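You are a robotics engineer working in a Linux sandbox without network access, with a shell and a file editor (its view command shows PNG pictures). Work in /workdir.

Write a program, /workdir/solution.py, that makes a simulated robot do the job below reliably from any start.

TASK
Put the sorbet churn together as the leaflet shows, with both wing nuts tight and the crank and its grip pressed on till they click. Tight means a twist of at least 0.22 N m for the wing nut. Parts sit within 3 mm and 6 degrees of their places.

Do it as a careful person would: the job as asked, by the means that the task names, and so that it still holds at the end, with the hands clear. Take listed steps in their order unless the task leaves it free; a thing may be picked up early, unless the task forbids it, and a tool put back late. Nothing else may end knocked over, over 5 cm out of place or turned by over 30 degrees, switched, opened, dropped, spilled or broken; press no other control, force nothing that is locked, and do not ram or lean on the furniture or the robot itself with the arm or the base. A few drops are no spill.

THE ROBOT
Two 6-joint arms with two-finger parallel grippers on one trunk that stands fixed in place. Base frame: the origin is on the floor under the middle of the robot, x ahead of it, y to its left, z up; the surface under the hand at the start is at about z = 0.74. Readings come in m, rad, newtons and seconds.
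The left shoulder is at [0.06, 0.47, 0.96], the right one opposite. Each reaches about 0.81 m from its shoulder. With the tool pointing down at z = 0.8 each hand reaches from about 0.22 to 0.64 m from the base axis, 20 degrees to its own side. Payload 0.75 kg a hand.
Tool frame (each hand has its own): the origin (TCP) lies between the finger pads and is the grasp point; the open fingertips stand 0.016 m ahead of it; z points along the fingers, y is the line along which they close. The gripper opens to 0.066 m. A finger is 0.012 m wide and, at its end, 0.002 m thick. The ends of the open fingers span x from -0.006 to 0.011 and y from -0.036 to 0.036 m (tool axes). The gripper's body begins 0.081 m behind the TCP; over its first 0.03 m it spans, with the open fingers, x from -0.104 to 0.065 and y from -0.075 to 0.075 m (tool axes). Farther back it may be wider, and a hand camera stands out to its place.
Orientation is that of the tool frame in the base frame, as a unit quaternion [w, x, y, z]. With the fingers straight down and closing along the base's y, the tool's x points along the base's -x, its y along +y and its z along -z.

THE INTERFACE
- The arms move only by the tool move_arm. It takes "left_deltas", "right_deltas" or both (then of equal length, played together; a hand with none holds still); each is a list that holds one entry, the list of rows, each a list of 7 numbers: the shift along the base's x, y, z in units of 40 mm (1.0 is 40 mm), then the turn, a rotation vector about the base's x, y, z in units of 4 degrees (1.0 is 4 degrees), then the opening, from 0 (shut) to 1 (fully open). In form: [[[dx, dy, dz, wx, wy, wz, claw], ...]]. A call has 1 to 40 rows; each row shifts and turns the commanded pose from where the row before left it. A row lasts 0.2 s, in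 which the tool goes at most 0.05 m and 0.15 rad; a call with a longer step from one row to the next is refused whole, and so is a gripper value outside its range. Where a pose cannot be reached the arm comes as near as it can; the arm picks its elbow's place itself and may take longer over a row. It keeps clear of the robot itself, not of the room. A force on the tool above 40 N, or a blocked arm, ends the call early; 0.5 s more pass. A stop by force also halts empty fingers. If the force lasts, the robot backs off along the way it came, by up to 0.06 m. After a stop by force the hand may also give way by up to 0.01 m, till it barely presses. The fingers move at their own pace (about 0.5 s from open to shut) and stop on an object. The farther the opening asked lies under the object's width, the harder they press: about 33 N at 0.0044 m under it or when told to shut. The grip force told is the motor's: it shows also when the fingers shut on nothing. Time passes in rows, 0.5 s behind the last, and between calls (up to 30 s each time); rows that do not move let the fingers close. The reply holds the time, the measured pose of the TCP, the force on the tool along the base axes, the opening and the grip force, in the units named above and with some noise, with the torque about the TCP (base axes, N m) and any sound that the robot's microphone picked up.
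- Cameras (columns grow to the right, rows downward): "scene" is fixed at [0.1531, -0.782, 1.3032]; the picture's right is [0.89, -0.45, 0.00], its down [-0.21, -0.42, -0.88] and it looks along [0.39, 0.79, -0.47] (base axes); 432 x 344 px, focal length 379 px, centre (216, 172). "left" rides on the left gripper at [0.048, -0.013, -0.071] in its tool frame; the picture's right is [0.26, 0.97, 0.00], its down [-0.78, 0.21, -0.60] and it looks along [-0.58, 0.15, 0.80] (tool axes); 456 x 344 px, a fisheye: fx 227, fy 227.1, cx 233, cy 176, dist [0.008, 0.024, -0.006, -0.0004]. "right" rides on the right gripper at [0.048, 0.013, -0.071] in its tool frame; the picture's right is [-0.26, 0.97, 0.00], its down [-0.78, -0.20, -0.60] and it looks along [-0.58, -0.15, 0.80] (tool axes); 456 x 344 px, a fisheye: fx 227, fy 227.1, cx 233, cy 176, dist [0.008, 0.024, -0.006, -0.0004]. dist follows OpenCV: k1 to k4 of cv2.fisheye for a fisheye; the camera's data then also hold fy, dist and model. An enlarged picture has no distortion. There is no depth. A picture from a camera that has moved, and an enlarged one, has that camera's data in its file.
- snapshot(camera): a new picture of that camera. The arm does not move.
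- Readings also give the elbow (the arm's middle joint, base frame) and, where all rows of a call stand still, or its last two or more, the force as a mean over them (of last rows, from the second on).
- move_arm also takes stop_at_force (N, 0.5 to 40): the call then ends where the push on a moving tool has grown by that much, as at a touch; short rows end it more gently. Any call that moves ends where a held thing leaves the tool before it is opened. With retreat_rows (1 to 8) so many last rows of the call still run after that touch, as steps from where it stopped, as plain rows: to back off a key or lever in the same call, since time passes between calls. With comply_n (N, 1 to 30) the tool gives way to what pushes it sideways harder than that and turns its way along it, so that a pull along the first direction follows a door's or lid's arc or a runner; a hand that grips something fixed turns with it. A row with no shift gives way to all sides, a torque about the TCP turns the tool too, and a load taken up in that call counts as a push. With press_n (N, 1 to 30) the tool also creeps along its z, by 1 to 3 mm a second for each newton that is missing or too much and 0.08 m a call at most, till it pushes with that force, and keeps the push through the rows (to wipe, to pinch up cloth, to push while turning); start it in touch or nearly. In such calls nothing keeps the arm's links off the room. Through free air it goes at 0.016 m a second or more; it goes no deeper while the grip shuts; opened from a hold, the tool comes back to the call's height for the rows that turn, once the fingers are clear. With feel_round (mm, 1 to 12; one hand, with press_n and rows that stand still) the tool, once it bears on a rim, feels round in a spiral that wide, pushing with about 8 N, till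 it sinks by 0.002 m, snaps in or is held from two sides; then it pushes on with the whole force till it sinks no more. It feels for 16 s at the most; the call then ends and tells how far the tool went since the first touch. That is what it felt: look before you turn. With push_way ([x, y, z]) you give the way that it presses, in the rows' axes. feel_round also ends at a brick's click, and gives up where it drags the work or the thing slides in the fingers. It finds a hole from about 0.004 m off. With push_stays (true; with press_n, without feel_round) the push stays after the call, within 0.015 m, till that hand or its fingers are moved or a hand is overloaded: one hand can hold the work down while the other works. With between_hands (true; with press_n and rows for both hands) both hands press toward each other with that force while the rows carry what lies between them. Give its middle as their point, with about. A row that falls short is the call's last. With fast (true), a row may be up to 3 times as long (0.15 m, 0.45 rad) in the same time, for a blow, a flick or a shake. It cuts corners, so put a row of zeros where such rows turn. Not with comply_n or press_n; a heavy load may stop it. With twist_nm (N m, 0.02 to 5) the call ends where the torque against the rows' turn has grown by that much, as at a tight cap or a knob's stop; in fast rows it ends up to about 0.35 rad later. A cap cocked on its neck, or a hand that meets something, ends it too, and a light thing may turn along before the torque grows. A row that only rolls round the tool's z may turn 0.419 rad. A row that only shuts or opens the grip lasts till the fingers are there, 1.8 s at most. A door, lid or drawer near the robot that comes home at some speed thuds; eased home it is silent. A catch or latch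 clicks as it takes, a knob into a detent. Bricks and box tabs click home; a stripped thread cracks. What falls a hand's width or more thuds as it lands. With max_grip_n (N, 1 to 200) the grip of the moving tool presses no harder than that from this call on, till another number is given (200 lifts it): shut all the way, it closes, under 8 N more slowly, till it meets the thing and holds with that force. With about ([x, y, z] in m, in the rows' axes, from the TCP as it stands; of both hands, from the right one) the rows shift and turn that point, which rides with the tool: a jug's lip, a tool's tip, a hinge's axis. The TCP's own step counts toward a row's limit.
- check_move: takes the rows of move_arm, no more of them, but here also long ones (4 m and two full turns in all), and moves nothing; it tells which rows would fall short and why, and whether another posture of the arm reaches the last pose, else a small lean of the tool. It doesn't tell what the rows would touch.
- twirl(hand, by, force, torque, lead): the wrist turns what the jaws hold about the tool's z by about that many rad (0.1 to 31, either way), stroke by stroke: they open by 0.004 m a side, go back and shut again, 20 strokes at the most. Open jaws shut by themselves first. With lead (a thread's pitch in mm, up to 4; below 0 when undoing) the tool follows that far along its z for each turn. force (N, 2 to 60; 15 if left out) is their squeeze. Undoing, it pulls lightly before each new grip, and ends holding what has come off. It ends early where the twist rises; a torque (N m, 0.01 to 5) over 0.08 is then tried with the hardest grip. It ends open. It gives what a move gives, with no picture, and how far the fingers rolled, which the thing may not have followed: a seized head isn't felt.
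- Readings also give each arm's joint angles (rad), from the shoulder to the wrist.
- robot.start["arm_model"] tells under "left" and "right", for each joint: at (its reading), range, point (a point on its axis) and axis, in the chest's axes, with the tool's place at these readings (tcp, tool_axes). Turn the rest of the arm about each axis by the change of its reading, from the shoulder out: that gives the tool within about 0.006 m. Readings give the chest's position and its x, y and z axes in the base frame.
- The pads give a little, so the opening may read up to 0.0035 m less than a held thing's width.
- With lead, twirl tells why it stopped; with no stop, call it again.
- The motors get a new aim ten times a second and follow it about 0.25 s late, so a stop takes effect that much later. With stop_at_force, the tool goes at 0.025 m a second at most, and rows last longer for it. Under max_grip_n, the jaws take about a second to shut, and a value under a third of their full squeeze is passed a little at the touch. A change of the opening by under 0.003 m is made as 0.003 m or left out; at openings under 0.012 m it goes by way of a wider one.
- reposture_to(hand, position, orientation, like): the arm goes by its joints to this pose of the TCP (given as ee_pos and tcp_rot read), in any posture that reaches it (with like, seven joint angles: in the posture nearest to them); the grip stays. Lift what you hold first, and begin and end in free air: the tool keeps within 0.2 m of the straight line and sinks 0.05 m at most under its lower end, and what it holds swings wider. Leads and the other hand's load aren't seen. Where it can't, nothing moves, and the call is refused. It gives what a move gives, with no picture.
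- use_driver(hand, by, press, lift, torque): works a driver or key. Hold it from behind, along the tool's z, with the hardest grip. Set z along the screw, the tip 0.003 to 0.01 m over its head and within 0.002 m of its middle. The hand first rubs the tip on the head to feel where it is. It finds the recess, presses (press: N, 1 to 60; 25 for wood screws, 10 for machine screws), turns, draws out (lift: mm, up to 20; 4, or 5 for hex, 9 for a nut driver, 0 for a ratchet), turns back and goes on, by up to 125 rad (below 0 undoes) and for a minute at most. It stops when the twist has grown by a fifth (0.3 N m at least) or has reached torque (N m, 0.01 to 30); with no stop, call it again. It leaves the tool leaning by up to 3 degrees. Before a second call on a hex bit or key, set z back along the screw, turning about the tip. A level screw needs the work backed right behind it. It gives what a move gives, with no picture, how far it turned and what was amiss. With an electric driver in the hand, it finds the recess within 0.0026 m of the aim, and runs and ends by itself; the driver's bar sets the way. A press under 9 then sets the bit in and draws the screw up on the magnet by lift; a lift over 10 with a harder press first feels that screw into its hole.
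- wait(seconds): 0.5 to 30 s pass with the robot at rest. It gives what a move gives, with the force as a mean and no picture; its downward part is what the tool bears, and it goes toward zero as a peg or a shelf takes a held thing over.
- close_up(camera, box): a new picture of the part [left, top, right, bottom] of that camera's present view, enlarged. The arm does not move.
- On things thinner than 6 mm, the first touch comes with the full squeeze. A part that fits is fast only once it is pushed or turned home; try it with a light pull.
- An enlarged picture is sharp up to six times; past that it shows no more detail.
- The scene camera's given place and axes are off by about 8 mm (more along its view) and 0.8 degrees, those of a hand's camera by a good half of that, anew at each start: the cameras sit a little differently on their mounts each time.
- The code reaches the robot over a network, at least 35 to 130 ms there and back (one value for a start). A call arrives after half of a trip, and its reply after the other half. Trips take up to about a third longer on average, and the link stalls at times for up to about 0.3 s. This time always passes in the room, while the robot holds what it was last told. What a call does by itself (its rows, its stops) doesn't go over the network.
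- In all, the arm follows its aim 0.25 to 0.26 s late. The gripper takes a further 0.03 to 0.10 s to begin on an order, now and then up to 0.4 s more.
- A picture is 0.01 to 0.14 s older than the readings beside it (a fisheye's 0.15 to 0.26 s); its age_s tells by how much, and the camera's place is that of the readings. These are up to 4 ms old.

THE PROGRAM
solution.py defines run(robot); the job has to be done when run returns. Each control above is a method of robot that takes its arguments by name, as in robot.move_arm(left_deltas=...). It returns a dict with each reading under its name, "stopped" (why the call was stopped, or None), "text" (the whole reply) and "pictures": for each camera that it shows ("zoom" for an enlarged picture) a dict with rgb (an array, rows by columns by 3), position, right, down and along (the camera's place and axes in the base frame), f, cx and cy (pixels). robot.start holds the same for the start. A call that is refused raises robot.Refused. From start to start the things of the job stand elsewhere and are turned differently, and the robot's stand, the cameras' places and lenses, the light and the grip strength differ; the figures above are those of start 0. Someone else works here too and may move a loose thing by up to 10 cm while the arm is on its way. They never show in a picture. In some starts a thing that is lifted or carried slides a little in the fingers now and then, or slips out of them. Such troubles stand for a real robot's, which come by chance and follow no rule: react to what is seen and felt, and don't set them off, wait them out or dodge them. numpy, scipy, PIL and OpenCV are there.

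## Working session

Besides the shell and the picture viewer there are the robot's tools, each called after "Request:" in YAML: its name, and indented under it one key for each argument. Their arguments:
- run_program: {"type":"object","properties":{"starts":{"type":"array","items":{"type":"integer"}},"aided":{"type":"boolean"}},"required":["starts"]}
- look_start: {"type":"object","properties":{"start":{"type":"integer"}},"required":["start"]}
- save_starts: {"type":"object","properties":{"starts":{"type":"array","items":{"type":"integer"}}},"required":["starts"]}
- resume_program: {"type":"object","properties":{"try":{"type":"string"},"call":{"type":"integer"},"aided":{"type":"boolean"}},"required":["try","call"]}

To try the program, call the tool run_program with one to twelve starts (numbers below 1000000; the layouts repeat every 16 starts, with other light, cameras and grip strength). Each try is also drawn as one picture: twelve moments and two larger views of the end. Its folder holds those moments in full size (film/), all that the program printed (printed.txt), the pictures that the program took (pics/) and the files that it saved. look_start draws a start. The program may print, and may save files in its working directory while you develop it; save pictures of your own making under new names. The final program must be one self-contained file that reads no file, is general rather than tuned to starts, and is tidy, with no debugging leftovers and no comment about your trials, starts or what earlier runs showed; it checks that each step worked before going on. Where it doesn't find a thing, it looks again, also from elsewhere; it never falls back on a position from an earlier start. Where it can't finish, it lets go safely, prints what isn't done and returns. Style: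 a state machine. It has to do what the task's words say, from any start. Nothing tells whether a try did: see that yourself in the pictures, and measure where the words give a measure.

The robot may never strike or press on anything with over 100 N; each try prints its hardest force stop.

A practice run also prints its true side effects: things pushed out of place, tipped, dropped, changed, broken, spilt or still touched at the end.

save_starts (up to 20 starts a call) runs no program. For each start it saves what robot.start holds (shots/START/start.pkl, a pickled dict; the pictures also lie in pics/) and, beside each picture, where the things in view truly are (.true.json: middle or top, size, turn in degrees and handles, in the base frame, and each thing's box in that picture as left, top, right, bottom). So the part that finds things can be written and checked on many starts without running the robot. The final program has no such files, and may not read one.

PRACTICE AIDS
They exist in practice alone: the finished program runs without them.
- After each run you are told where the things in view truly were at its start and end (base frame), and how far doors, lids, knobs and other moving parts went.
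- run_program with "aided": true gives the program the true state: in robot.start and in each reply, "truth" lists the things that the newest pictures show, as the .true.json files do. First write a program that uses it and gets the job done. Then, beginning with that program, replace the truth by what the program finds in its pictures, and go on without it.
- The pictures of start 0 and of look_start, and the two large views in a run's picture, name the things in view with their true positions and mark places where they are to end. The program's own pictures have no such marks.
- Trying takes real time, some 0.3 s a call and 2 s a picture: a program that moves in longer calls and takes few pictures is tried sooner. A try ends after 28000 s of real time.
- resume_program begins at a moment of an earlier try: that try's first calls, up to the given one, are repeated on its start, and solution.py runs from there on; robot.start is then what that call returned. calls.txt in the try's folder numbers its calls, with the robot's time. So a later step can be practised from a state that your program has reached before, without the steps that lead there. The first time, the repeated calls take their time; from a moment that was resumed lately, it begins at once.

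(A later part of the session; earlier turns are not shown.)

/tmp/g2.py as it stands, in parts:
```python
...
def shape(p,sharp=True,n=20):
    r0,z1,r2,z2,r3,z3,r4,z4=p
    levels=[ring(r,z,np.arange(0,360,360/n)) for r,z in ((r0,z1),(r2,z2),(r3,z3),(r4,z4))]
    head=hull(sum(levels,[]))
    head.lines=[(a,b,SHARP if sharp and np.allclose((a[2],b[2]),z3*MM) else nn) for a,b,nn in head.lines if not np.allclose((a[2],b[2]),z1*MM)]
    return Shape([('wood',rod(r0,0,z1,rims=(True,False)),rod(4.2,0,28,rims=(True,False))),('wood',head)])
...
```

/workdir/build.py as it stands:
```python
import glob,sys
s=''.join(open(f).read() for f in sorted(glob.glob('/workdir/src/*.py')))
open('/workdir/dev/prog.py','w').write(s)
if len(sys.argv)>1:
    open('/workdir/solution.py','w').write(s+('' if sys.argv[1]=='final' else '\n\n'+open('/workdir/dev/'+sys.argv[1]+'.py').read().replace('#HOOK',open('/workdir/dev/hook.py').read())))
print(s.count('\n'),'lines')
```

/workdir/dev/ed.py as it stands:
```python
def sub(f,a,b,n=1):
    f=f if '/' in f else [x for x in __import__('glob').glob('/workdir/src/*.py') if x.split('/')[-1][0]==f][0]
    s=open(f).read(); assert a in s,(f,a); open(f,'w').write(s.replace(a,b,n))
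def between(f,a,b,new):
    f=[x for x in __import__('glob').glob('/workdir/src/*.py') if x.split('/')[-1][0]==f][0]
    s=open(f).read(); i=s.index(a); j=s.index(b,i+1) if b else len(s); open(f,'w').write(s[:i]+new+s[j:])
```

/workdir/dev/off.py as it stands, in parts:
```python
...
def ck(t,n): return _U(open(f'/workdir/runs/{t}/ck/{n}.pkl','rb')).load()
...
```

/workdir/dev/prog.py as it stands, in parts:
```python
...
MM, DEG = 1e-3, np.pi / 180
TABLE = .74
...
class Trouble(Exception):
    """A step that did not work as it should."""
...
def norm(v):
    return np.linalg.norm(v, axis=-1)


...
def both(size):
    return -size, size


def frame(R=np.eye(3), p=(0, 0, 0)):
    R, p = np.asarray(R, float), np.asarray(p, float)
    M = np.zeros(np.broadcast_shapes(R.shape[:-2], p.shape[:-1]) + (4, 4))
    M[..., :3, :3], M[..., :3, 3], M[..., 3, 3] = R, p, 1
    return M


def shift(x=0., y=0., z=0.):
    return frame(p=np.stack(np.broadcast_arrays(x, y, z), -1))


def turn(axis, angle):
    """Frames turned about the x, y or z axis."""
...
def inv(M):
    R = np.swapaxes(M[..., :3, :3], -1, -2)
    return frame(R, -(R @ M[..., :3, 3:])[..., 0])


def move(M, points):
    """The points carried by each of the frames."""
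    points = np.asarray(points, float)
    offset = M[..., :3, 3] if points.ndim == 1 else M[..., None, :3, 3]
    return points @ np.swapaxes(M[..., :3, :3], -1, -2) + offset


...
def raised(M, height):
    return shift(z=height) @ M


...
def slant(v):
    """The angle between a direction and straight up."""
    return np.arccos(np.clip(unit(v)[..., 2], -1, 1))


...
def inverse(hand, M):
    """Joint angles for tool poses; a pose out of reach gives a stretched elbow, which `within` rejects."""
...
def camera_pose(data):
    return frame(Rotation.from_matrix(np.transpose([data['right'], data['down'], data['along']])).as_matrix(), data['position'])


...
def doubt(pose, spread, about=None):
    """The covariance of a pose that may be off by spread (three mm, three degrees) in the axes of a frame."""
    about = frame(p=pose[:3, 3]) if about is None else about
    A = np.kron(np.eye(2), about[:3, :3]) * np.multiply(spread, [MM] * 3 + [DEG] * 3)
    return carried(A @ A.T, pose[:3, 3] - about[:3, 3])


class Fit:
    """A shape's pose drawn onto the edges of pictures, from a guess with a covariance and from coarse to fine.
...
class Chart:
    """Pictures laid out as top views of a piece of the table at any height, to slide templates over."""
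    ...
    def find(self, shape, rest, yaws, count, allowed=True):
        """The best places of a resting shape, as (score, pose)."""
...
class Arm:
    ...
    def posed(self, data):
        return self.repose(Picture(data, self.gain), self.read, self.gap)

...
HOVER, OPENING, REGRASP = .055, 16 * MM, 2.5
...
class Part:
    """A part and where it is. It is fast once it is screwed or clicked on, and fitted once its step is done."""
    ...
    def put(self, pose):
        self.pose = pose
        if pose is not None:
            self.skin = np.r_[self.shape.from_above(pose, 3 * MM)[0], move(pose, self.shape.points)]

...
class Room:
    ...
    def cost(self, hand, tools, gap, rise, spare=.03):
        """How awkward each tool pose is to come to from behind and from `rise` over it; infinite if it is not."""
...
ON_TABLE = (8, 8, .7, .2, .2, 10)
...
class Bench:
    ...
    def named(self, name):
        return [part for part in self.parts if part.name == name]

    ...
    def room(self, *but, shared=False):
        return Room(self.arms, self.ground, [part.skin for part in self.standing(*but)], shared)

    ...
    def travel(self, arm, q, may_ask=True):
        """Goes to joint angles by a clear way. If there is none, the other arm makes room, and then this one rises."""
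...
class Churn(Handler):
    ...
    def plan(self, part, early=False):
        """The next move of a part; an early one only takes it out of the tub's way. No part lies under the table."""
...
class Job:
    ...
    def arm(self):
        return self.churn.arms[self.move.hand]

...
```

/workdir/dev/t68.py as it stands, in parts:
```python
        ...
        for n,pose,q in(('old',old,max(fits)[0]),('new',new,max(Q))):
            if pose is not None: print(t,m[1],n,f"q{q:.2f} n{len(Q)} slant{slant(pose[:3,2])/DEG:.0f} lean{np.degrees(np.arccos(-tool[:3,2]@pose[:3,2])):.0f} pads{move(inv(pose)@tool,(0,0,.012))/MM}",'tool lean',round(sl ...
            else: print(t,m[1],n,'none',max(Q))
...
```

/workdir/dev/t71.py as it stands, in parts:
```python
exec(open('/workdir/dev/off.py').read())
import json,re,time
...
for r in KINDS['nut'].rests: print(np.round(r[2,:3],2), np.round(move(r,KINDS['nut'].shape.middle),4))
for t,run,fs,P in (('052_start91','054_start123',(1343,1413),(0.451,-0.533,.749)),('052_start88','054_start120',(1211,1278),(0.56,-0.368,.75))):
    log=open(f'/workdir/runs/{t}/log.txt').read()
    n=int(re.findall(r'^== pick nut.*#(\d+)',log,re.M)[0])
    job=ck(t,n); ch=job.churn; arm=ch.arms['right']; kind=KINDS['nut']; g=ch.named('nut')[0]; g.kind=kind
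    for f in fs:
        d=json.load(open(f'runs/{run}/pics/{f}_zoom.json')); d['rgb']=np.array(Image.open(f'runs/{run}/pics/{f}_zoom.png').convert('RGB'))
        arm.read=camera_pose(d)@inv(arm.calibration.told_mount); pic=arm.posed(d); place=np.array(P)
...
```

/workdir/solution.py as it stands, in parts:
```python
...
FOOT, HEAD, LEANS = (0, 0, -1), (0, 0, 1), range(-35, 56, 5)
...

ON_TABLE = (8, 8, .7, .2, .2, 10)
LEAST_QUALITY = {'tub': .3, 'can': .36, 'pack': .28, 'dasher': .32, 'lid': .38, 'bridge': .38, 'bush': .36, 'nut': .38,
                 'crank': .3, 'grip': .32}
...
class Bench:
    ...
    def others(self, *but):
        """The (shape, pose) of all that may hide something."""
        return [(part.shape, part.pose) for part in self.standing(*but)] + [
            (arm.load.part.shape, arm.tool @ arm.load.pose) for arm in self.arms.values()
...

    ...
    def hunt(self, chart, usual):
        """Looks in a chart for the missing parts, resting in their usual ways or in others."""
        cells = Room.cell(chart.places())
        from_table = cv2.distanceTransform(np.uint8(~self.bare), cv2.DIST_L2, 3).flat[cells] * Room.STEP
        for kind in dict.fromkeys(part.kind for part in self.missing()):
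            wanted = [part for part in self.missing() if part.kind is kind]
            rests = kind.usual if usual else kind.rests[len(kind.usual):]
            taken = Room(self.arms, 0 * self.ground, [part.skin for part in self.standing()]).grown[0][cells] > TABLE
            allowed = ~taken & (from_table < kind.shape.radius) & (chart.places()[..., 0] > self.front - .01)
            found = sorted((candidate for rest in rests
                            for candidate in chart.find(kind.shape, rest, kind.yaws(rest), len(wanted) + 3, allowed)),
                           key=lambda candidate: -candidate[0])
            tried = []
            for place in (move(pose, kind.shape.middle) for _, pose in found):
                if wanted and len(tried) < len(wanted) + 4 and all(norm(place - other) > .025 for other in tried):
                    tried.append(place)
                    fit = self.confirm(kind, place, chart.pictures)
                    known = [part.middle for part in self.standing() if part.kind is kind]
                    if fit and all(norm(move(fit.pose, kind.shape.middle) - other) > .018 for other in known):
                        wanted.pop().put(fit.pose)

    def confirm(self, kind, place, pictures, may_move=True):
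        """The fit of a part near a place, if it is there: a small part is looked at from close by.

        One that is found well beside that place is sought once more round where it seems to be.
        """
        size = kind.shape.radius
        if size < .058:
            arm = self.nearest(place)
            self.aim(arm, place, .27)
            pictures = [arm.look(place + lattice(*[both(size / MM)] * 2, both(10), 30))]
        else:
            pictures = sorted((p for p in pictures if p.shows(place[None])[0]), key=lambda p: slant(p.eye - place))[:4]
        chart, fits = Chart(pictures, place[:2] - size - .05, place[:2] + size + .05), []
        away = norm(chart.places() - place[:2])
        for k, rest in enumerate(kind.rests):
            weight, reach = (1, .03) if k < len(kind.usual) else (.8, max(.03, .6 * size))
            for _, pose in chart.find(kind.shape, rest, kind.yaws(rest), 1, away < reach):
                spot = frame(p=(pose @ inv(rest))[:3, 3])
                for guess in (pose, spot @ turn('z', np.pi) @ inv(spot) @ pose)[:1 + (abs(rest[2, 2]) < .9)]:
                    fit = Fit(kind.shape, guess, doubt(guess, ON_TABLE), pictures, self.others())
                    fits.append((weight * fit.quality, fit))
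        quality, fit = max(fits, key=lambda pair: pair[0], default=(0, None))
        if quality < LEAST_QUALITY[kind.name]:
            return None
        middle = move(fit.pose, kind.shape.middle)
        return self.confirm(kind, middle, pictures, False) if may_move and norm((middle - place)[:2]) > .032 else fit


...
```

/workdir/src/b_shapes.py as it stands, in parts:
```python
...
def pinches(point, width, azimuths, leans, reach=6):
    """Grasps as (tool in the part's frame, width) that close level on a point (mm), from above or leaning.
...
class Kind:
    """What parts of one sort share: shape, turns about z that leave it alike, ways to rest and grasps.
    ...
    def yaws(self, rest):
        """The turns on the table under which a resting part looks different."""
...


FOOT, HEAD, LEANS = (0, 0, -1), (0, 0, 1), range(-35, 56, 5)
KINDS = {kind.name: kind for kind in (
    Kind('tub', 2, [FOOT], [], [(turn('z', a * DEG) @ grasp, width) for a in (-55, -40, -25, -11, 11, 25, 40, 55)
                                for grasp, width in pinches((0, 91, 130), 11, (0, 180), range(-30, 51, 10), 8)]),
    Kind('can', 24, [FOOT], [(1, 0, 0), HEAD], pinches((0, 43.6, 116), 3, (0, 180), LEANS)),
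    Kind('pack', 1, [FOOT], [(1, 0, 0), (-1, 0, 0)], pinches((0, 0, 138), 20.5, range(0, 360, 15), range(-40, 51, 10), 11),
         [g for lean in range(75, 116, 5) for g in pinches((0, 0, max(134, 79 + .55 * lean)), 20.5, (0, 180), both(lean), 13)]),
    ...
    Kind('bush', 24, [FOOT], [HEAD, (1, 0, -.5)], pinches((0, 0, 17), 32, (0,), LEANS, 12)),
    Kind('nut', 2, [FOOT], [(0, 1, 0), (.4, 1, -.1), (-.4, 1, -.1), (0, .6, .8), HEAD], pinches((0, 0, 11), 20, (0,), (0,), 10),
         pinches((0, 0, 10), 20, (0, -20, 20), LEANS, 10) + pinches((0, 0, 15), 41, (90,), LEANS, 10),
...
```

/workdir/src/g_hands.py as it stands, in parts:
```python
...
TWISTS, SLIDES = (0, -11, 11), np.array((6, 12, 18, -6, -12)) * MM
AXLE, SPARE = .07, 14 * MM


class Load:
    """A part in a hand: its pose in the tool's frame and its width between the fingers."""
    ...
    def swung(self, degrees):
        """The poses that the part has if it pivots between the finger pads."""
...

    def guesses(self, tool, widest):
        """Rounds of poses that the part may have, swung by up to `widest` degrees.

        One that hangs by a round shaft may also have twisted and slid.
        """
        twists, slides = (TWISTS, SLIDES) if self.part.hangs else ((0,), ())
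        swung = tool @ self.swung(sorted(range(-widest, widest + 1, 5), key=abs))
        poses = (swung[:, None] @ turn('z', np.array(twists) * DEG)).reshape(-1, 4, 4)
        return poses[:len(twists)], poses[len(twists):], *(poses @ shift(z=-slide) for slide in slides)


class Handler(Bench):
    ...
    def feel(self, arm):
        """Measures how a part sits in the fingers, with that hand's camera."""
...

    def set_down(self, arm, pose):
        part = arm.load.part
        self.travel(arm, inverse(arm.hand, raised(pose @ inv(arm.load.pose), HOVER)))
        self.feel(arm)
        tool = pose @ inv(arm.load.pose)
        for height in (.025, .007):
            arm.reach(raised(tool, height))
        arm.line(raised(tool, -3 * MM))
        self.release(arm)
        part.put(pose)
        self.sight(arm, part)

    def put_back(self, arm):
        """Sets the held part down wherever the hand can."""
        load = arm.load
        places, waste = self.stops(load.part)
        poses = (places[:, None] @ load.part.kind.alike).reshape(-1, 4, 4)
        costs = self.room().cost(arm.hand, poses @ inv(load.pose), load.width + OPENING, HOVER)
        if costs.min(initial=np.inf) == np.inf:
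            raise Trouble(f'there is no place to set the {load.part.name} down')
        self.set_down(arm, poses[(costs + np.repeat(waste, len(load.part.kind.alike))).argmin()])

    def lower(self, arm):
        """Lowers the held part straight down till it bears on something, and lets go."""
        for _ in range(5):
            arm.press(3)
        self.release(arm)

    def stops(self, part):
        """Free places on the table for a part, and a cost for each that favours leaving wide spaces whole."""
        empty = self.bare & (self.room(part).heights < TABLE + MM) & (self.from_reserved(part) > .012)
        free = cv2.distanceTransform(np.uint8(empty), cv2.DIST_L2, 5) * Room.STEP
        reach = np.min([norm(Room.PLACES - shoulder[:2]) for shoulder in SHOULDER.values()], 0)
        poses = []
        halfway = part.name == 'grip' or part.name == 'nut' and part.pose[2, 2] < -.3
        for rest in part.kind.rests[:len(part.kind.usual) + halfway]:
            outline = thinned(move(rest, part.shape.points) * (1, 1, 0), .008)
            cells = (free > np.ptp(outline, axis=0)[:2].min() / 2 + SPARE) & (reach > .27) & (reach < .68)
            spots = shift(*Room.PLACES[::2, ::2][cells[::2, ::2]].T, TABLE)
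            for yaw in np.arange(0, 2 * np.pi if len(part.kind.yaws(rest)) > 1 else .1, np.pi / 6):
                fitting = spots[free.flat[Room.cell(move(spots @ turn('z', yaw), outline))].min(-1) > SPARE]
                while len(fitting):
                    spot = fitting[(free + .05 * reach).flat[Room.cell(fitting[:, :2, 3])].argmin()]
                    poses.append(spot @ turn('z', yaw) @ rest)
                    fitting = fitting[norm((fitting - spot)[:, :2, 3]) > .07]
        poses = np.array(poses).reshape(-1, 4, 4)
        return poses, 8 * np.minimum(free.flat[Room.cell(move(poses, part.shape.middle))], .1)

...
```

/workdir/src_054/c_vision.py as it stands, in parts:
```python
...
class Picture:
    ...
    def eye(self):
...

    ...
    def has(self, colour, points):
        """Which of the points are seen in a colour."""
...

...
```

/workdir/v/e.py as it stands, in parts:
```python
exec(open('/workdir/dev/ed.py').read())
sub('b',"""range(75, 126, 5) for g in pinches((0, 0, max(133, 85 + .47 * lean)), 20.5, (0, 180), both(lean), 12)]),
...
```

View /workdir/v/a.png

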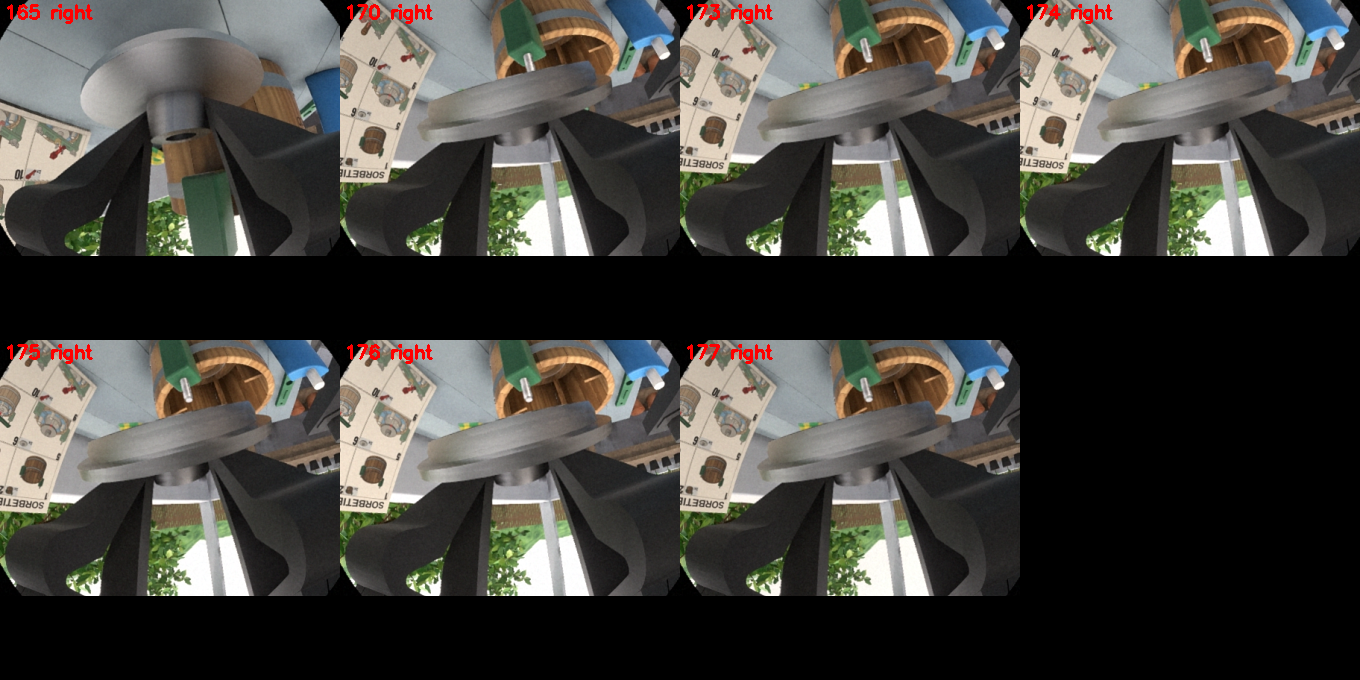

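```bash
cd /workdir; python3 - <<'E'
exec(open('/workdir/dev/ed.py').read())
sub('g',"part.name == 'nut' and part.pose[2, 2] < -.3","part.name == 'nut' and part.pose[2, 2] < .5")
sub('g',"""    def set_down(self, arm, pose):
        part = arm.load.part
        self.travel(arm, inverse(arm.hand, raised(pose @ inv(arm.load.pose), HOVER)))
        self.feel(arm)
        tool = pose @ inv(arm.load.pose)
""","""    def set_down(self, arm, pose, tilt=0):
        part = arm.load.part
        self.travel(arm, inverse(arm.hand, raised(pose @ arm.load.holder(tilt), HOVER)))
        self.feel(arm)
        tool = pose @ arm.load.holder(tilt)
""")
between('g','''        """Sets the held part down wherever the hand can."""''','''    def lower(self, arm):''','''        """Sets the held part down wherever the hand can; one that has swung far, on its edge, to tip flat from there."""
        load = arm.load
        for tilt in (0, *((-20, 20, -40, 40, -55, 55) if load.part.name in FLAT else ()), 0):
            places, waste = self.stops(load.part)
            poses = (places[:, None] @ load.part.kind.alike).reshape(-1, 4, 4)
            costs = self.room().cost(arm.hand, poses @ load.holder(tilt), load.width + OPENING, HOVER)
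            if costs.min(initial=np.inf) < np.inf:
                return self.set_down(arm, poses[(costs + np.repeat(waste, len(load.part.kind.alike))).argmin()], tilt)
            if tilt == 55 or load.part.name not in FLAT:
                self.reserved = np.zeros((0, 3))
        raise Trouble(f'there is no place to set the {load.part.name} down')

''')
sub('g',"""    def guesses(self, tool, widest):""","""    def holder(self, tilt):
        \"\"\"The tool's pose in the frame of the part at rest, if the part comes down tilted by so many degrees.\"\"\"
        tool, points = inv(self.swung(tilt)), self.part.shape.points
        return raised(tool, points[:, 2].min() - move(tool @ self.pose, points)[:, 2].min())

    def guesses(self, tool, widest):""")
sub('g',"AXLE, SPARE = .07, 14 * MM","AXLE, SPARE = .07, 14 * MM\nFLAT = ('lid', 'bush')")
sub('g',"""        for tilt in (0, *((-20, 20, -40, 40, -55, 55) if load.part.name in FLAT else ()), 0):
            places, waste = self.stops(load.part)
            poses = (places[:, None] @ load.part.kind.alike).reshape(-1, 4, 4)
            costs = self.room().cost(arm.hand, poses @ load.holder(tilt), load.width + OPENING, HOVER)
            if costs.min(initial=np.inf) < np.inf:
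                return self.set_down(arm, poses[(costs + np.repeat(waste, len(load.part.kind.alike))).argmin()], tilt)
            if tilt == 55 or load.part.name not in FLAT:
                self.reserved = np.zeros((0, 3))
""","""        for self.reserved in (self.reserved, np.zeros((0, 3))):
            places, waste = self.stops(load.part)
            poses = (places[:, None] @ load.part.kind.alike).reshape(-1, 4, 4)
            for tilt in TILTS.get(load.part.name, (0,)):
                costs = self.room().cost(arm.hand, poses @ load.holder(tilt), load.width + OPENING, HOVER)
                if costs.min(initial=np.inf) < np.inf:
                    return self.set_down(arm, poses[(costs + np.repeat(waste, len(load.part.kind.alike))).argmin()], tilt)
""")
sub('g',"FLAT = ('lid', 'bush')","TILTS = {'lid': (0, -20, 20, -35, 35, -50, 50), 'bush': (0, -20, 20), 'nut': (0, -20, 20), 'crank': (0, -20, 20)}")
sub('g',"""        for self.reserved in (self.reserved, np.zeros((0, 3))):
            places, waste""","""        for reserved in (self.reserved, np.zeros((0, 3))):
            self.reserved = reserved
            places, waste""")
E
sed -n '/def put_back/,/def stops/p' src/g_hands.py; grep -n -A4 "^def raised" src/*.py; python3 build.py
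cat > dev/t72.py <<'E'
exec(open('/workdir/dev/off.py').read())
import json,re,time
from PIL import Image
Part.berth=8*MM
np.set_printoptions(precision=3)
if sys.argv[1]=='a':
  t,run,fs,P='052_start88','054_start120',(1211,1278),(0.56,-0.368,.75)
  log=open(f'/workdir/runs/{t}/log.txt').read()
  n=int(re.findall(r'^== pick nut.*#(\d+)',log,re.M)[0])
  job=ck(t,n); ch=job.churn; arm=ch.arms['right']; kind=KINDS['nut']; g=ch.named('nut')[0]; g.kind=kind
  for f in fs:
        d=json.load(open(f'runs/{run}/pics/{f}_zoom.json')); d['rgb']=np.array(Image.open(f'runs/{run}/pics/{f}_zoom.png').convert('RGB'))
        arm.read=camera_pose(d)@inv(arm.calibration.told_mount); pic=arm.posed(d); place=np.array(P)
        chart=Chart([pic],place[:2]-.09,place[:2]+.09); fits=[]
        for k,rest in enumerate(kind.rests):
            for _,pose in chart.find(kind.shape,rest,kind.yaws(rest),1,norm(chart.places()-place[:2])<.07):
                spot=frame(p=(pose@inv(rest))[:3,3])
                for guess in (pose,spot@turn('z',np.pi)@inv(spot)@pose):
                    fit=Fit(kind.shape,guess,doubt(guess,ON_TABLE),[pic],[]); fits.append((fit.quality,k,fit))
        print(run,f,[(k,float(round(q,2)),np.round(ft.pose[:2,3]/MM)) for q,k,ft in fits],flush=True)
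  for k in (4,5):
    for yaw in (0,2):
      g.put(shift(.56,-.368,TABLE)@turn('z',yaw)@kind.rests[k])
      for i in range(4):
        t0=time.time(); m=ch.plan(g)
        print(' plan',k,yaw,round(m.cost,1),m.is_goal,'width',m.width,'lean',round(slant(-(g.pose@m.grasp)[:3,2])/DEG),round(slant(-(m.pose@m.grasp)[:3,2])/DEG),m.pose[:2,3]/MM,m.pose[2,:3],round(time.time()-t0,1),flush=True)
        if m.is_goal or m.cost==np.inf: break
        g.put(m.pose)
else:
  t='052_start89'; log=open(f'/workdir/runs/{t}/log.txt').read()
  n=int(re.findall(r'^== pick lid.*#(\d+)',log,re.M)[0])
  job=ck(t,n); ch=job.churn; arm=ch.arms['right']; lid=ch.named('lid')[0]
  ch.set_down=lambda arm,pose,tilt: print('  set down',tilt,pose[:3,3],'tool lean',slant(-(pose@arm.load.holder(tilt))[:3,2])/DEG,'low',move(pose@arm.load.holder(tilt)@arm.load.pose,lid.shape.points)[:,2].min(),flush=True)
  for lean in (30,75,90):
    arm.load=Load(lid,inv(pinches((0,0,22),30,(0,),(lean,),9)[0][0]),.03); t0=time.time()
    try: ch.put_back(arm)
    except Trouble as e: print(e)
    print(lean,time.time()-t0, abs(arm.load.holder(0)-inv(arm.load.pose)).max())
  t='052_start91'; log=open(f'/workdir/runs/{t}/log.txt').read()
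  n=int(re.findall(r'^== pick nut.*#(\d+)',log,re.M)[0])
  job=ck(t,n); ch=job.churn; kind=KINDS['nut']; g=ch.named('nut')[0]; g.kind=kind
  for k,yaw in ((1,0),(1,1.6),(1,4.7),(2,0),(3,3)):
      g.put(shift(.451,-.533,TABLE)@turn('z',yaw)@kind.rests[k])
      for i in range(4):
        t0=time.time(); m=ch.plan(g)
        print(' plan',k,yaw,round(m.cost,1),m.is_goal,'width',m.width,'lean',round(slant(-(g.pose@m.grasp)[:3,2])/DEG),round(slant(-(m.pose@m.grasp)[:3,2])/DEG),m.pose[:2,3]/MM,m.pose[2,:3],round(time.time()-t0,1),flush=True)
        if m.is_goal or m.cost==np.inf: break
        g.put(m.pose)
E
(timeout 45 python3 dev/t72.py a > v/ta.txt 2>&1 & timeout 45 python3 dev/t72.py b > v/tb.txt 2>&1; wait); cat v/ta.txt v/tb.txt
```

```text
    def put_back(self, arm):
        """Sets the held part down wherever the hand can; one that has swung far, on its edge, to tip flat from there."""
        load = arm.load
        for reserved in (self.reserved, np.zeros((0, 3))):
            self.reserved = reserved
            places, waste = self.stops(load.part)
            poses = (places[:, None] @ load.part.kind.alike).reshape(-1, 4, 4)
            for tilt in TILTS.get(load.part.name, (0,)):
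                costs = self.room().cost(arm.hand, poses @ load.holder(tilt), load.width + OPENING, HOVER)
                if costs.min(initial=np.inf) < np.inf:
                    return self.set_down(arm, poses[(costs + np.repeat(waste, len(load.part.kind.alike))).argmin()], tilt)
        raise Trouble(f'there is no place to set the {load.part.name} down')

    def lower(self, arm):
        """Lowers the held part straight down till it bears on something, and lets go."""
        for _ in range(5):
            arm.press(3)
        self.release(arm)

    def stops(self, part):
src/a_geometry.py:89:def raised(M, height):
src/a_geometry.py-90-    return shift(z=height) @ M
src/a_geometry.py-91-
src/a_geometry.py-92-
src/a_geometry.py-93-def backed(tool, length):
2517 lines
054_start120 1211 [(0, 0.09, array([ 537., -377.])), (0, 0.08, array([ 537., -377.])), (1, 0.18, array([ 538., -350.])), (1, 0.07, array([ 540., -375.])), (2, 0.06, array([ 553., -360.])), (2, 0.05, array([ 531., -378.])), (3, 0.12, array([ 563., -371.])), (3, 0.09, array([ 546., -386.])), (4, 0.1, array([ 561., -387.])), (4, 0.07, array([ 558., -382.])), (5, 0.05, array([ 528., -379.])), (5, 0.06, array([ 528., -379.]))]
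054_start120 1278 [(0, 0.1, array([ 535., -378.])), (0, 0.1, array([ 535., -378.])), (1, 0.14, array([ 576., -359.])), (1, 0.13, array([ 562., -368.])), (2, 0.16, array([ 557., -362.])), (2, 0.07, array([ 529., -379.])), (3, 0.16, array([ 560., -370.])), (3, 0.09, array([ 546., -388.])), (4, 0.1, array([ 561., -388.])), (4, 0.09, array([ 557., -383.])), (5, 0.11, array([ 538., -386.])), (5, 0.11, array([ 538., -386.]))]
 plan 4 0 inf True width 0.02 lean 143 0 [284.174 -25.449] [0. 0. 1.] 0.0
 plan 4 2 21.0 False width 0.041 lean 18 35 [ 443.693 -356.647] [ 0.051 -0.999  0.   ] 12.8
 plan 4 2 6.4 False width 0.041 lean 45 45 [ 562. -342.] [0. 0. 1.] 2.7
 plan 4 2 0.0 True width 0.02 lean 0 0 [ 456.583 -168.455] [0. 0. 1.] 0.1
 plan 5 0 inf True width 0.02 lean 180 0 [284.174 -25.449] [0. 0. 1.] 0.1
 plan 5 2 24.7 False width 0.041 lean 40 50 [ 553.215 -410.746] [-0.051  0.999  0.   ] 13.5
 plan 5 2 6.5 False width 0.041 lean 40 50 [ 434. -438.] [0. 0. 1.] 2.7
 plan 5 2 0.0 True width 0.02 lean 0 0 [ 456.583 -168.455] [0. 0. 1.] 0.1
  set down 0 [ 0.594 -0.094  0.74 ] tool lean 30.000000000099224 low 0.74
30 0.052703142166137695 0.0
  set down -20 [ 0.626 -0.158  0.74 ] tool lean 55.000000000040124 low 0.74
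75 0.06219601631164551 0.0
  set down -20 [ 0.626 -0.158  0.74 ] tool lean 70.00000000002086 low 0.74
90 0.05315232276916504 0.0
 plan 1 0 6.6 False width 0.041 lean 45 45 [ 378. -502.] [0. 0. 1.] 2.7
 plan 1 0 0.0 True width 0.02 lean 0 0 [ 447.242 -165.999] [0. 0. 1.] 0.1
 plan 1 1.6 inf True width 0.02 lean 90 0 [ 447.242 -165.999] [0. 0. 1.] 0.1
 plan 1 4.7 inf True width 0.02 lean 90 0 [ 447.242 -165.999] [0. 0. 1.] 0.1
 plan 2 0 inf True width 0.02 lean 82 0 [ 447.242 -165.999] [0. 0. 1.] 0.1
 plan 3 3 inf True width 0.02 lean 82 0 [ 447.242 -165.999] [0. 0. 1.] 0.1
```

```bash
cd /workdir; cat > dev/t73.py <<'E'
exec(open('/workdir/dev/off.py').read())
import json,re,time
from PIL import Image
np.set_printoptions(precision=3)
t,run='052_start88','054_start120'
log=open(f'/workdir/runs/{t}/log.txt').read()
n=int(re.findall(r'^== pick nut.*#(\d+)',log,re.M)[0])
job=ck(t,n); ch=job.churn; arm=ch.arms['right']; kind=KINDS['nut']
f,u,v={'a':(1211,152/330,146/260),'b':(1278,156/330,152/260)}[sys.argv[1]]
d=json.load(open(f'runs/{run}/pics/{f}_zoom.json')); d['rgb']=np.array(Image.open(f'runs/{run}/pics/{f}_zoom.png').convert('RGB'))
arm.read=camera_pose(d)@inv(arm.calibration.told_mount); pic=arm.posed(d)
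H,W=d['rgb'].shape[:2]; ray=pic.pose[:3,:3]@np.array([(u*W-d['cx'])/d['f'],(v*H-d['cy'])/d['f'],1]); P=pic.eye+ray*(.751-pic.eye[2])/ray[2]
print('P',P,'slant',slant(-ray)/DEG)
for k in (4,5):
    fits=[]
    for yaw in range(0,360 if k==4 else 180,20):
        guess=shift(P[0],P[1],TABLE)@turn('z',yaw*DEG)@kind.rests[k]
        fits.append((Fit(kind.shape,guess,doubt(guess,ON_TABLE),[pic],[]),yaw))
    fit,yaw=max(fits,key=lambda a:a[0].quality)
    free=Fit(kind.shape,fit.pose,doubt(fit.pose,(4,4,2,8,8,8)),[pic],[])
    print(k,yaw,fit.quality,fit.pose[:2,3],'free',free.quality,free.pose[2,:3],flush=True)
    print('  metal',pic.has('metal',move(fit.pose,kind.shape.points)).mean())
E
(timeout 25 python3 dev/t73.py a > v/ta.txt 2>&1 & timeout 25 python3 dev/t73.py b > v/tb.txt 2>&1; wait); cat v/ta.txt v/tb.txt; grep -n -B1 -A28 "def find(" src/c_vision.py; grep -n "metal" src/c_vision.py
```

```text
P [ 0.564 -0.366  0.751] slant 3.800448288858021
4 160 0.3830271825948097 [ 0.568 -0.361] free 0.47273540440410416 [ 0.015 -0.64  -0.768]
  metal 0.9925373134328358
5 140 0.19928431959705628 [ 0.564 -0.368] free 0.17707547497649495 [ 0.089 -0.031 -0.996]
  metal 0.9975124378109452
P [ 0.562 -0.367  0.751] slant 2.232768730585319
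4 160 0.39840882351570794 [ 0.567 -0.363] free 0.49207314963509297 [-0.006 -0.641 -0.767]
  metal 0.9651741293532339
5 160 0.2179094242965836 [ 0.562 -0.369] free 0.21436698983501457 [-0.002  0.006 -1.   ]
  metal 0.9402985074626866
244-
245:    def find(self, shape, rest, yaws, count, allowed=True):
246-        """The best places of a resting shape, as (score, pose)."""
247-        template = self.template(shape, rest)
248-        sparse = [column[::1 + len(column) // n] for column, n in zip(template, (14, 14, 8, 8))]
249-        lattice = np.flatnonzero((np.indices(self.cells) % 2 == 0).all(0) & allowed)
250-        around = (np.arange(-1, 2)[:, None] * self.cells[1] + np.arange(-1, 2)).ravel()
251-        best, turned, found = np.full(self.cells, -9, np.float32), np.zeros(self.cells, np.float32), []
252-        for yaw in yaws if len(lattice) else ():
253-            likely = lattice[np.argsort(-self.match(lattice, yaw, *sparse))[:600]]
254-            cells = np.unique(likely[:, None] + around).clip(0, best.size - 1)
255-            score = self.match(cells, yaw, *template)
256-            better = score > best.flat[cells]
257-            best.flat[cells[better]], turned.flat[cells[better]] = score[better], yaw
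258-        while len(found) < count and best.max() > 0:
259-            cell = np.unravel_index(best.argmax(), best.shape)
260-            found.append((best[cell], shift(*self.low + self.STEP * np.array(cell), TABLE) @ turn('z', turned[cell]) @ rest))
261-            cv2.circle(best, (int(cell[1]), int(cell[0])), int(min(.6 * shape.radius, .025) / self.STEP), -9, -1)
262-        return found
263-
264-    def front(self, nearest):
265-        """Where the table begins: the last long straight edge between the robot and the nearest thing on it."""
266-        x, y = np.moveaxis(self.places(), -1, 0)
267-        between = (x[:, 0] > max(PLATE[0] + .01, nearest - .09)) & (x[:, 0] < nearest + .008)
268-        strength = self.layer(0, -1)[:, abs(y[0]) < .45].mean(1) * between
269-        edges = x[strength > max(.15, .7 * strength.max()), 0]
270-        return edges.max() if len(edges) else nearest
271-
272-    def bare(self):
273-        """The cells where the pictures show the table itself."""
224:        bright = np.flatnonzero(colours < COLOURS.index('metal'))
```

```bash
cd /workdir; python3 - <<'E'
exec(open('/workdir/dev/ed.py').read())
sub('b',"[(0, 1, 0), (.4, 1, -.1), (-.4, 1, -.1), (0, .6, .8), HEAD]","[(0, 1, 0), (0, .64, .77), (.4, 1, -.1), (-.4, 1, -.1), HEAD]")
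sub('f',"ON_TABLE = (8, 8, .7, .2, .2, 10)","ON_TABLE, TUMBLED = (8, 8, .7, .2, .2, 10), (6, 6, 1.5, 4, 4, 10)")
sub('f',"fit = self.confirm(kind, place, chart.pictures)","fit = self.confirm(kind, place, chart.pictures, usual)")
sub('f',"def confirm(self, kind, place, pictures, may_move=True):","def confirm(self, kind, place, pictures, usual, may_move=True):")
sub('f',"""        One that is found well beside that place is sought once more round where it seems to be.
""","""        A tumbled nut has little outline to go by, and is tried at every turn. A part that is found well beside the
        place is sought once more round where it seems to be.
""")
sub('f',"""        if quality < LEAST_QUALITY[kind.name]:
            return None
        middle = move(fit.pose, kind.shape.middle)
        return self.confirm(kind, middle, pictures, False) if may_move and norm((middle - place)[:2]) > .032 else fit""","""        if kind.name == 'nut' and not usual and quality < LEAST_QUALITY['nut']:
            guesses = [shift(*place[:2], TABLE) @ turn('z', yaw * DEG) @ rest for rest in kind.rests[1:3] for yaw in range(0, 360, 20)]
            for _ in range(2):
                fit = max((Fit(kind.shape, guess, doubt(guess, TUMBLED), pictures, self.others()) for guess in guesses),
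                          key=lambda fit: fit.quality)
                quality, guesses = fit.quality, [fit.pose]
        if quality < LEAST_QUALITY[kind.name]:
            return None
        middle = move(fit.pose, kind.shape.middle)
        return self.confirm(kind, middle, pictures, usual, False) if may_move and norm((middle - place)[:2]) > .032 else fit""")
E
grep -n "confirm(" src/*.py; python3 build.py
cat > dev/t74.py <<'E'
exec(open('/workdir/dev/off.py').read())
import json,re,time
from PIL import Image
np.set_printoptions(precision=3)
t,run,cases={'a':('052_start88','054_start120',((1211,(.567,-.369)),(1278,(.558,-.364)))),'b':('052_start91','054_start123',((1343,(.451,-.533)),(1343,(.47,-.58))))}[sys.argv[1]]
log=open(f'/workdir/runs/{t}/log.txt').read()
n=int(re.findall(r'^== pick nut.*#(\d+)',log,re.M)[0])
job=ck(t,n); ch=job.churn; arm=ch.arms['right']; kind=KINDS['nut']
ch.others=lambda *a: []; ch.aim=lambda *a: None; ch.nearest=lambda p: arm
for f,P in cases:
    d=json.load(open(f'runs/{run}/pics/{f}_zoom.json')); d['rgb']=np.array(Image.open(f'runs/{run}/pics/{f}_zoom.png').convert('RGB'))
    arm.read=camera_pose(d)@inv(arm.calibration.told_mount); arm.look=lambda p=None: arm.posed(d)
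    t0=time.time(); fit=ch.confirm(kind,np.array([*P,.751]),[],False)
    print(f,P,fit and (fit.quality,fit.pose[:3,3],fit.pose[2,:3]),time.time()-t0,flush=True)
E
(timeout 35 python3 dev/t74.py a > v/ta.txt 2>&1 & timeout 35 python3 dev/t74.py b > v/tb.txt 2>&1; wait); cat v/ta.txt v/tb.txt; python3 build.py final; awk 'length>132' solution.py; python3 -c "import solution"; python3 -m pyflakes solution.py 2>&1 | head; diff -r src src_054
```

```text
src/f_bench.py:255:                    fit = self.confirm(kind, place, chart.pictures, usual)
src/f_bench.py:260:    def confirm(self, kind, place, pictures, usual, may_move=True):
src/f_bench.py:292:        return self.confirm(kind, middle, pictures, usual, False) if may_move and norm((middle - place)[:2]) > .032 else fit
2524 lines
1211 (0.567, -0.369) (np.float64(0.4783171883254342), array([ 0.568, -0.361,  0.76 ]), array([ 0.015, -0.641, -0.768])) 1.8069202899932861
1278 (0.558, -0.364) None 1.346818208694458
1343 (0.451, -0.533) (np.float64(0.5223030595651196), array([ 0.454, -0.54 ,  0.75 ]), array([ 0.051, -0.999, -0.001])) 0.5039644241333008
1343 (0.47, -0.58) None 1.0849504470825195
2524 lines
         + pinches((0, 0, 15), 41, (90, 270), range(40, 171, 5), 12) + pinches((0, 0, 15), 40, (70, 110, 250, 290), LEANS[-4:], 12)),
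            guesses = [shift(*place[:2], TABLE) @ turn('z', yaw * DEG) @ rest for rest in kind.rests[1:3] for yaw in range(0, 360, 20)]
python3.13: No module named pyflakes
diff -r src/b_shapes.py src_054/b_shapes.py
274c274
<     Kind('nut', 2, [FOOT], [(0, 1, 0), (0, .64, .77), (.4, 1, -.1), (-.4, 1, -.1), HEAD], pinches((0, 0, 11), 20, (0,), (0,), 10),
---
>     Kind('nut', 2, [FOOT], [(.4, 1, -.1), HEAD], pinches((0, 0, 11), 20, (0,), (0,), 10),
276,277c276
<          pinches((0, 0, 10), 20, (-40, 40), LEANS[-4:], 10) + pinches((17.5, 0, 15), 5.4, (0, 180), LEANS[-4:], 13)
<          + pinches((0, 0, 15), 41, (90, 270), range(40, 171, 5), 12) + pinches((0, 0, 15), 40, (70, 110, 250, 290), LEANS[-4:], 12)),
---
>          pinches((0, 0, 10), 20, (-40, 40), LEANS[-4:], 10) + pinches((17.5, 0, 15), 5.4, (0, 180), LEANS[-4:], 13)),
diff -r src/f_bench.py src_054/f_bench.py
5c5
< ON_TABLE, TUMBLED = (8, 8, .7, .2, .2, 10), (6, 6, 1.5, 4, 4, 10)
---
> ON_TABLE = (8, 8, .7, .2, .2, 10)
255c255
<                     fit = self.confirm(kind, place, chart.pictures, usual)
---
>                     fit = self.confirm(kind, place, chart.pictures)
260c260
<     def confirm(self, kind, place, pictures, usual, may_move=True):
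---
>     def confirm(self, kind, place, pictures, may_move=True):
263,264c263
<         A tumbled nut has little outline to go by, and is tried at every turn. A part that is found well beside the
<         place is sought once more round where it seems to be.
---
>         One that is found well beside that place is sought once more round where it seems to be.
283,288d281
<         if kind.name == 'nut' and not usual and quality < LEAST_QUALITY['nut']:
<             guesses = [shift(*place[:2], TABLE) @ turn('z', yaw * DEG) @ rest for rest in kind.rests[1:3] for yaw in range(0, 360, 20)]
<             for _ in range(2):
<                 fit = max((Fit(kind.shape, guess, doubt(guess, TUMBLED), pictures, self.others()) for guess in guesses),
<                           key=lambda fit: fit.quality)
<                 quality, guesses = fit.quality, [fit.pose]
292c285
<         return self.confirm(kind, middle, pictures, usual, False) if may_move and norm((middle - place)[:2]) > .032 else fit
---
>         return self.confirm(kind, middle, pictures, False) if may_move and norm((middle - place)[:2]) > .032 else fit
diff -r src/g_hands.py src_054/g_hands.py
8d7
< TILTS = {'lid': (0, -20, 20, -35, 35, -50, 50), 'bush': (0, -20, 20), 'nut': (0, -20, 20), 'crank': (0, -20, 20)}
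24,28d22
<     def holder(self, tilt):
<         """The tool's pose in the frame of the part at rest, if the part comes down tilted by so many degrees."""
<         tool, points = inv(self.swung(tilt)), self.part.shape.points
<         return raised(tool, points[:, 2].min() - move(tool @ self.pose, points)[:, 2].min())
< 
120c114
<     def set_down(self, arm, pose, tilt=0):
---
>     def set_down(self, arm, pose):
122c116
<         self.travel(arm, inverse(arm.hand, raised(pose @ arm.load.holder(tilt), HOVER)))
---
>         self.travel(arm, inverse(arm.hand, raised(pose @ inv(arm.load.pose), HOVER)))
124c118
<         tool = pose @ arm.load.holder(tilt)
---
>         tool = pose @ inv(arm.load.pose)
133c127
<         """Sets the held part down wherever the hand can; one that has swung far, on its edge, to tip flat from there."""
---
>         """Sets the held part down wherever the hand can."""
135,143c129,134
<         for reserved in (self.reserved, np.zeros((0, 3))):
<             self.reserved = reserved
<             places, waste = self.stops(load.part)
<             poses = (places[:, None] @ load.part.kind.alike).reshape(-1, 4, 4)
<             for tilt in TILTS.get(load.part.name, (0,)):
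<                 costs = self.room().cost(arm.hand, poses @ load.holder(tilt), load.width + OPENING, HOVER)
<                 if costs.min(initial=np.inf) < np.inf:
<                     return self.set_down(arm, poses[(costs + np.repeat(waste, len(load.part.kind.alike))).argmin()], tilt)
<         raise Trouble(f'there is no place to set the {load.part.name} down')
---
>         places, waste = self.stops(load.part)
>         poses = (places[:, None] @ load.part.kind.alike).reshape(-1, 4, 4)
>         costs = self.room().cost(arm.hand, poses @ inv(load.pose), load.width + OPENING, HOVER)
>         if costs.min(initial=np.inf) == np.inf:
>             raise Trouble(f'there is no place to set the {load.part.name} down')
>         self.set_down(arm, poses[(costs + np.repeat(waste, len(load.part.kind.alike))).argmin()])
157,158c148
<         halfway = part.name == 'grip' or part.name == 'nut' and part.pose[2, 2] < .5
<         for rest in part.kind.rests[:len(part.kind.usual) + halfway]:
---
>         for rest in part.kind.usual + [np.eye(4)] * (part.name == 'grip'):
```

```bash
cd /workdir; python3 - <<'E'
exec(open('/workdir/dev/ed.py').read())
sub('b',"""    Kind('nut', 2, [FOOT], [(0, 1, 0), (0, .64, .77), (.4, 1, -.1), (-.4, 1, -.1), HEAD], pinches((0, 0, 11), 20, (0,), (0,), 10),
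""","""    Kind('nut', 2, [FOOT], [(0, 1, 0), (0, .64, .77), (.4, 1, -.1), (-.4, 1, -.1), HEAD],
         pinches((0, 0, 11), 20, (0,), (0,), 10),
""")
sub('b',"""range(40, 171, 5), 12) + pinches""","""range(40, 171, 5), 12)
         + pinches""")
sub('f',"""            guesses = [shift(*place[:2], TABLE) @ turn('z', yaw * DEG) @ rest for rest in kind.rests[1:3] for yaw in range(0, 360, 20)]
""","""            guesses = [shift(place[0] + x, place[1] + y, TABLE) @ turn('z', yaw * DEG) @ rest for rest in kind.rests[1:3]
                       for x, y in ((0, 0), *itertools.product(both(5 * MM), repeat=2)) for yaw in range(0, 360, 20)]
""")
E
python3 build.py; (timeout 25 python3 dev/t74.py a > v/ta.txt 2>&1 & timeout 25 python3 dev/t74.py b > v/tb.txt 2>&1; wait); cat v/ta.txt v/tb.txt; python3 build.py final; python3 -c "import solution; print('ok')"; cp -r src src_055
```

```text
2527 lines
1211 (0.567, -0.369) (np.float64(0.4810623791698594), array([ 0.568, -0.361,  0.76 ]), array([ 0.015, -0.641, -0.768])) 5.235753536224365
1278 (0.558, -0.364) (np.float64(0.48994591225056994), array([ 0.567, -0.362,  0.76 ]), array([-0.008, -0.641, -0.767])) 5.153419733047485
1343 (0.451, -0.533) (np.float64(0.5223030595651196), array([ 0.454, -0.54 ,  0.75 ]), array([ 0.051, -0.999, -0.001])) 0.6914937496185303
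1343 (0.47, -0.58) None 5.6687171459198
2527 lines
ok
```

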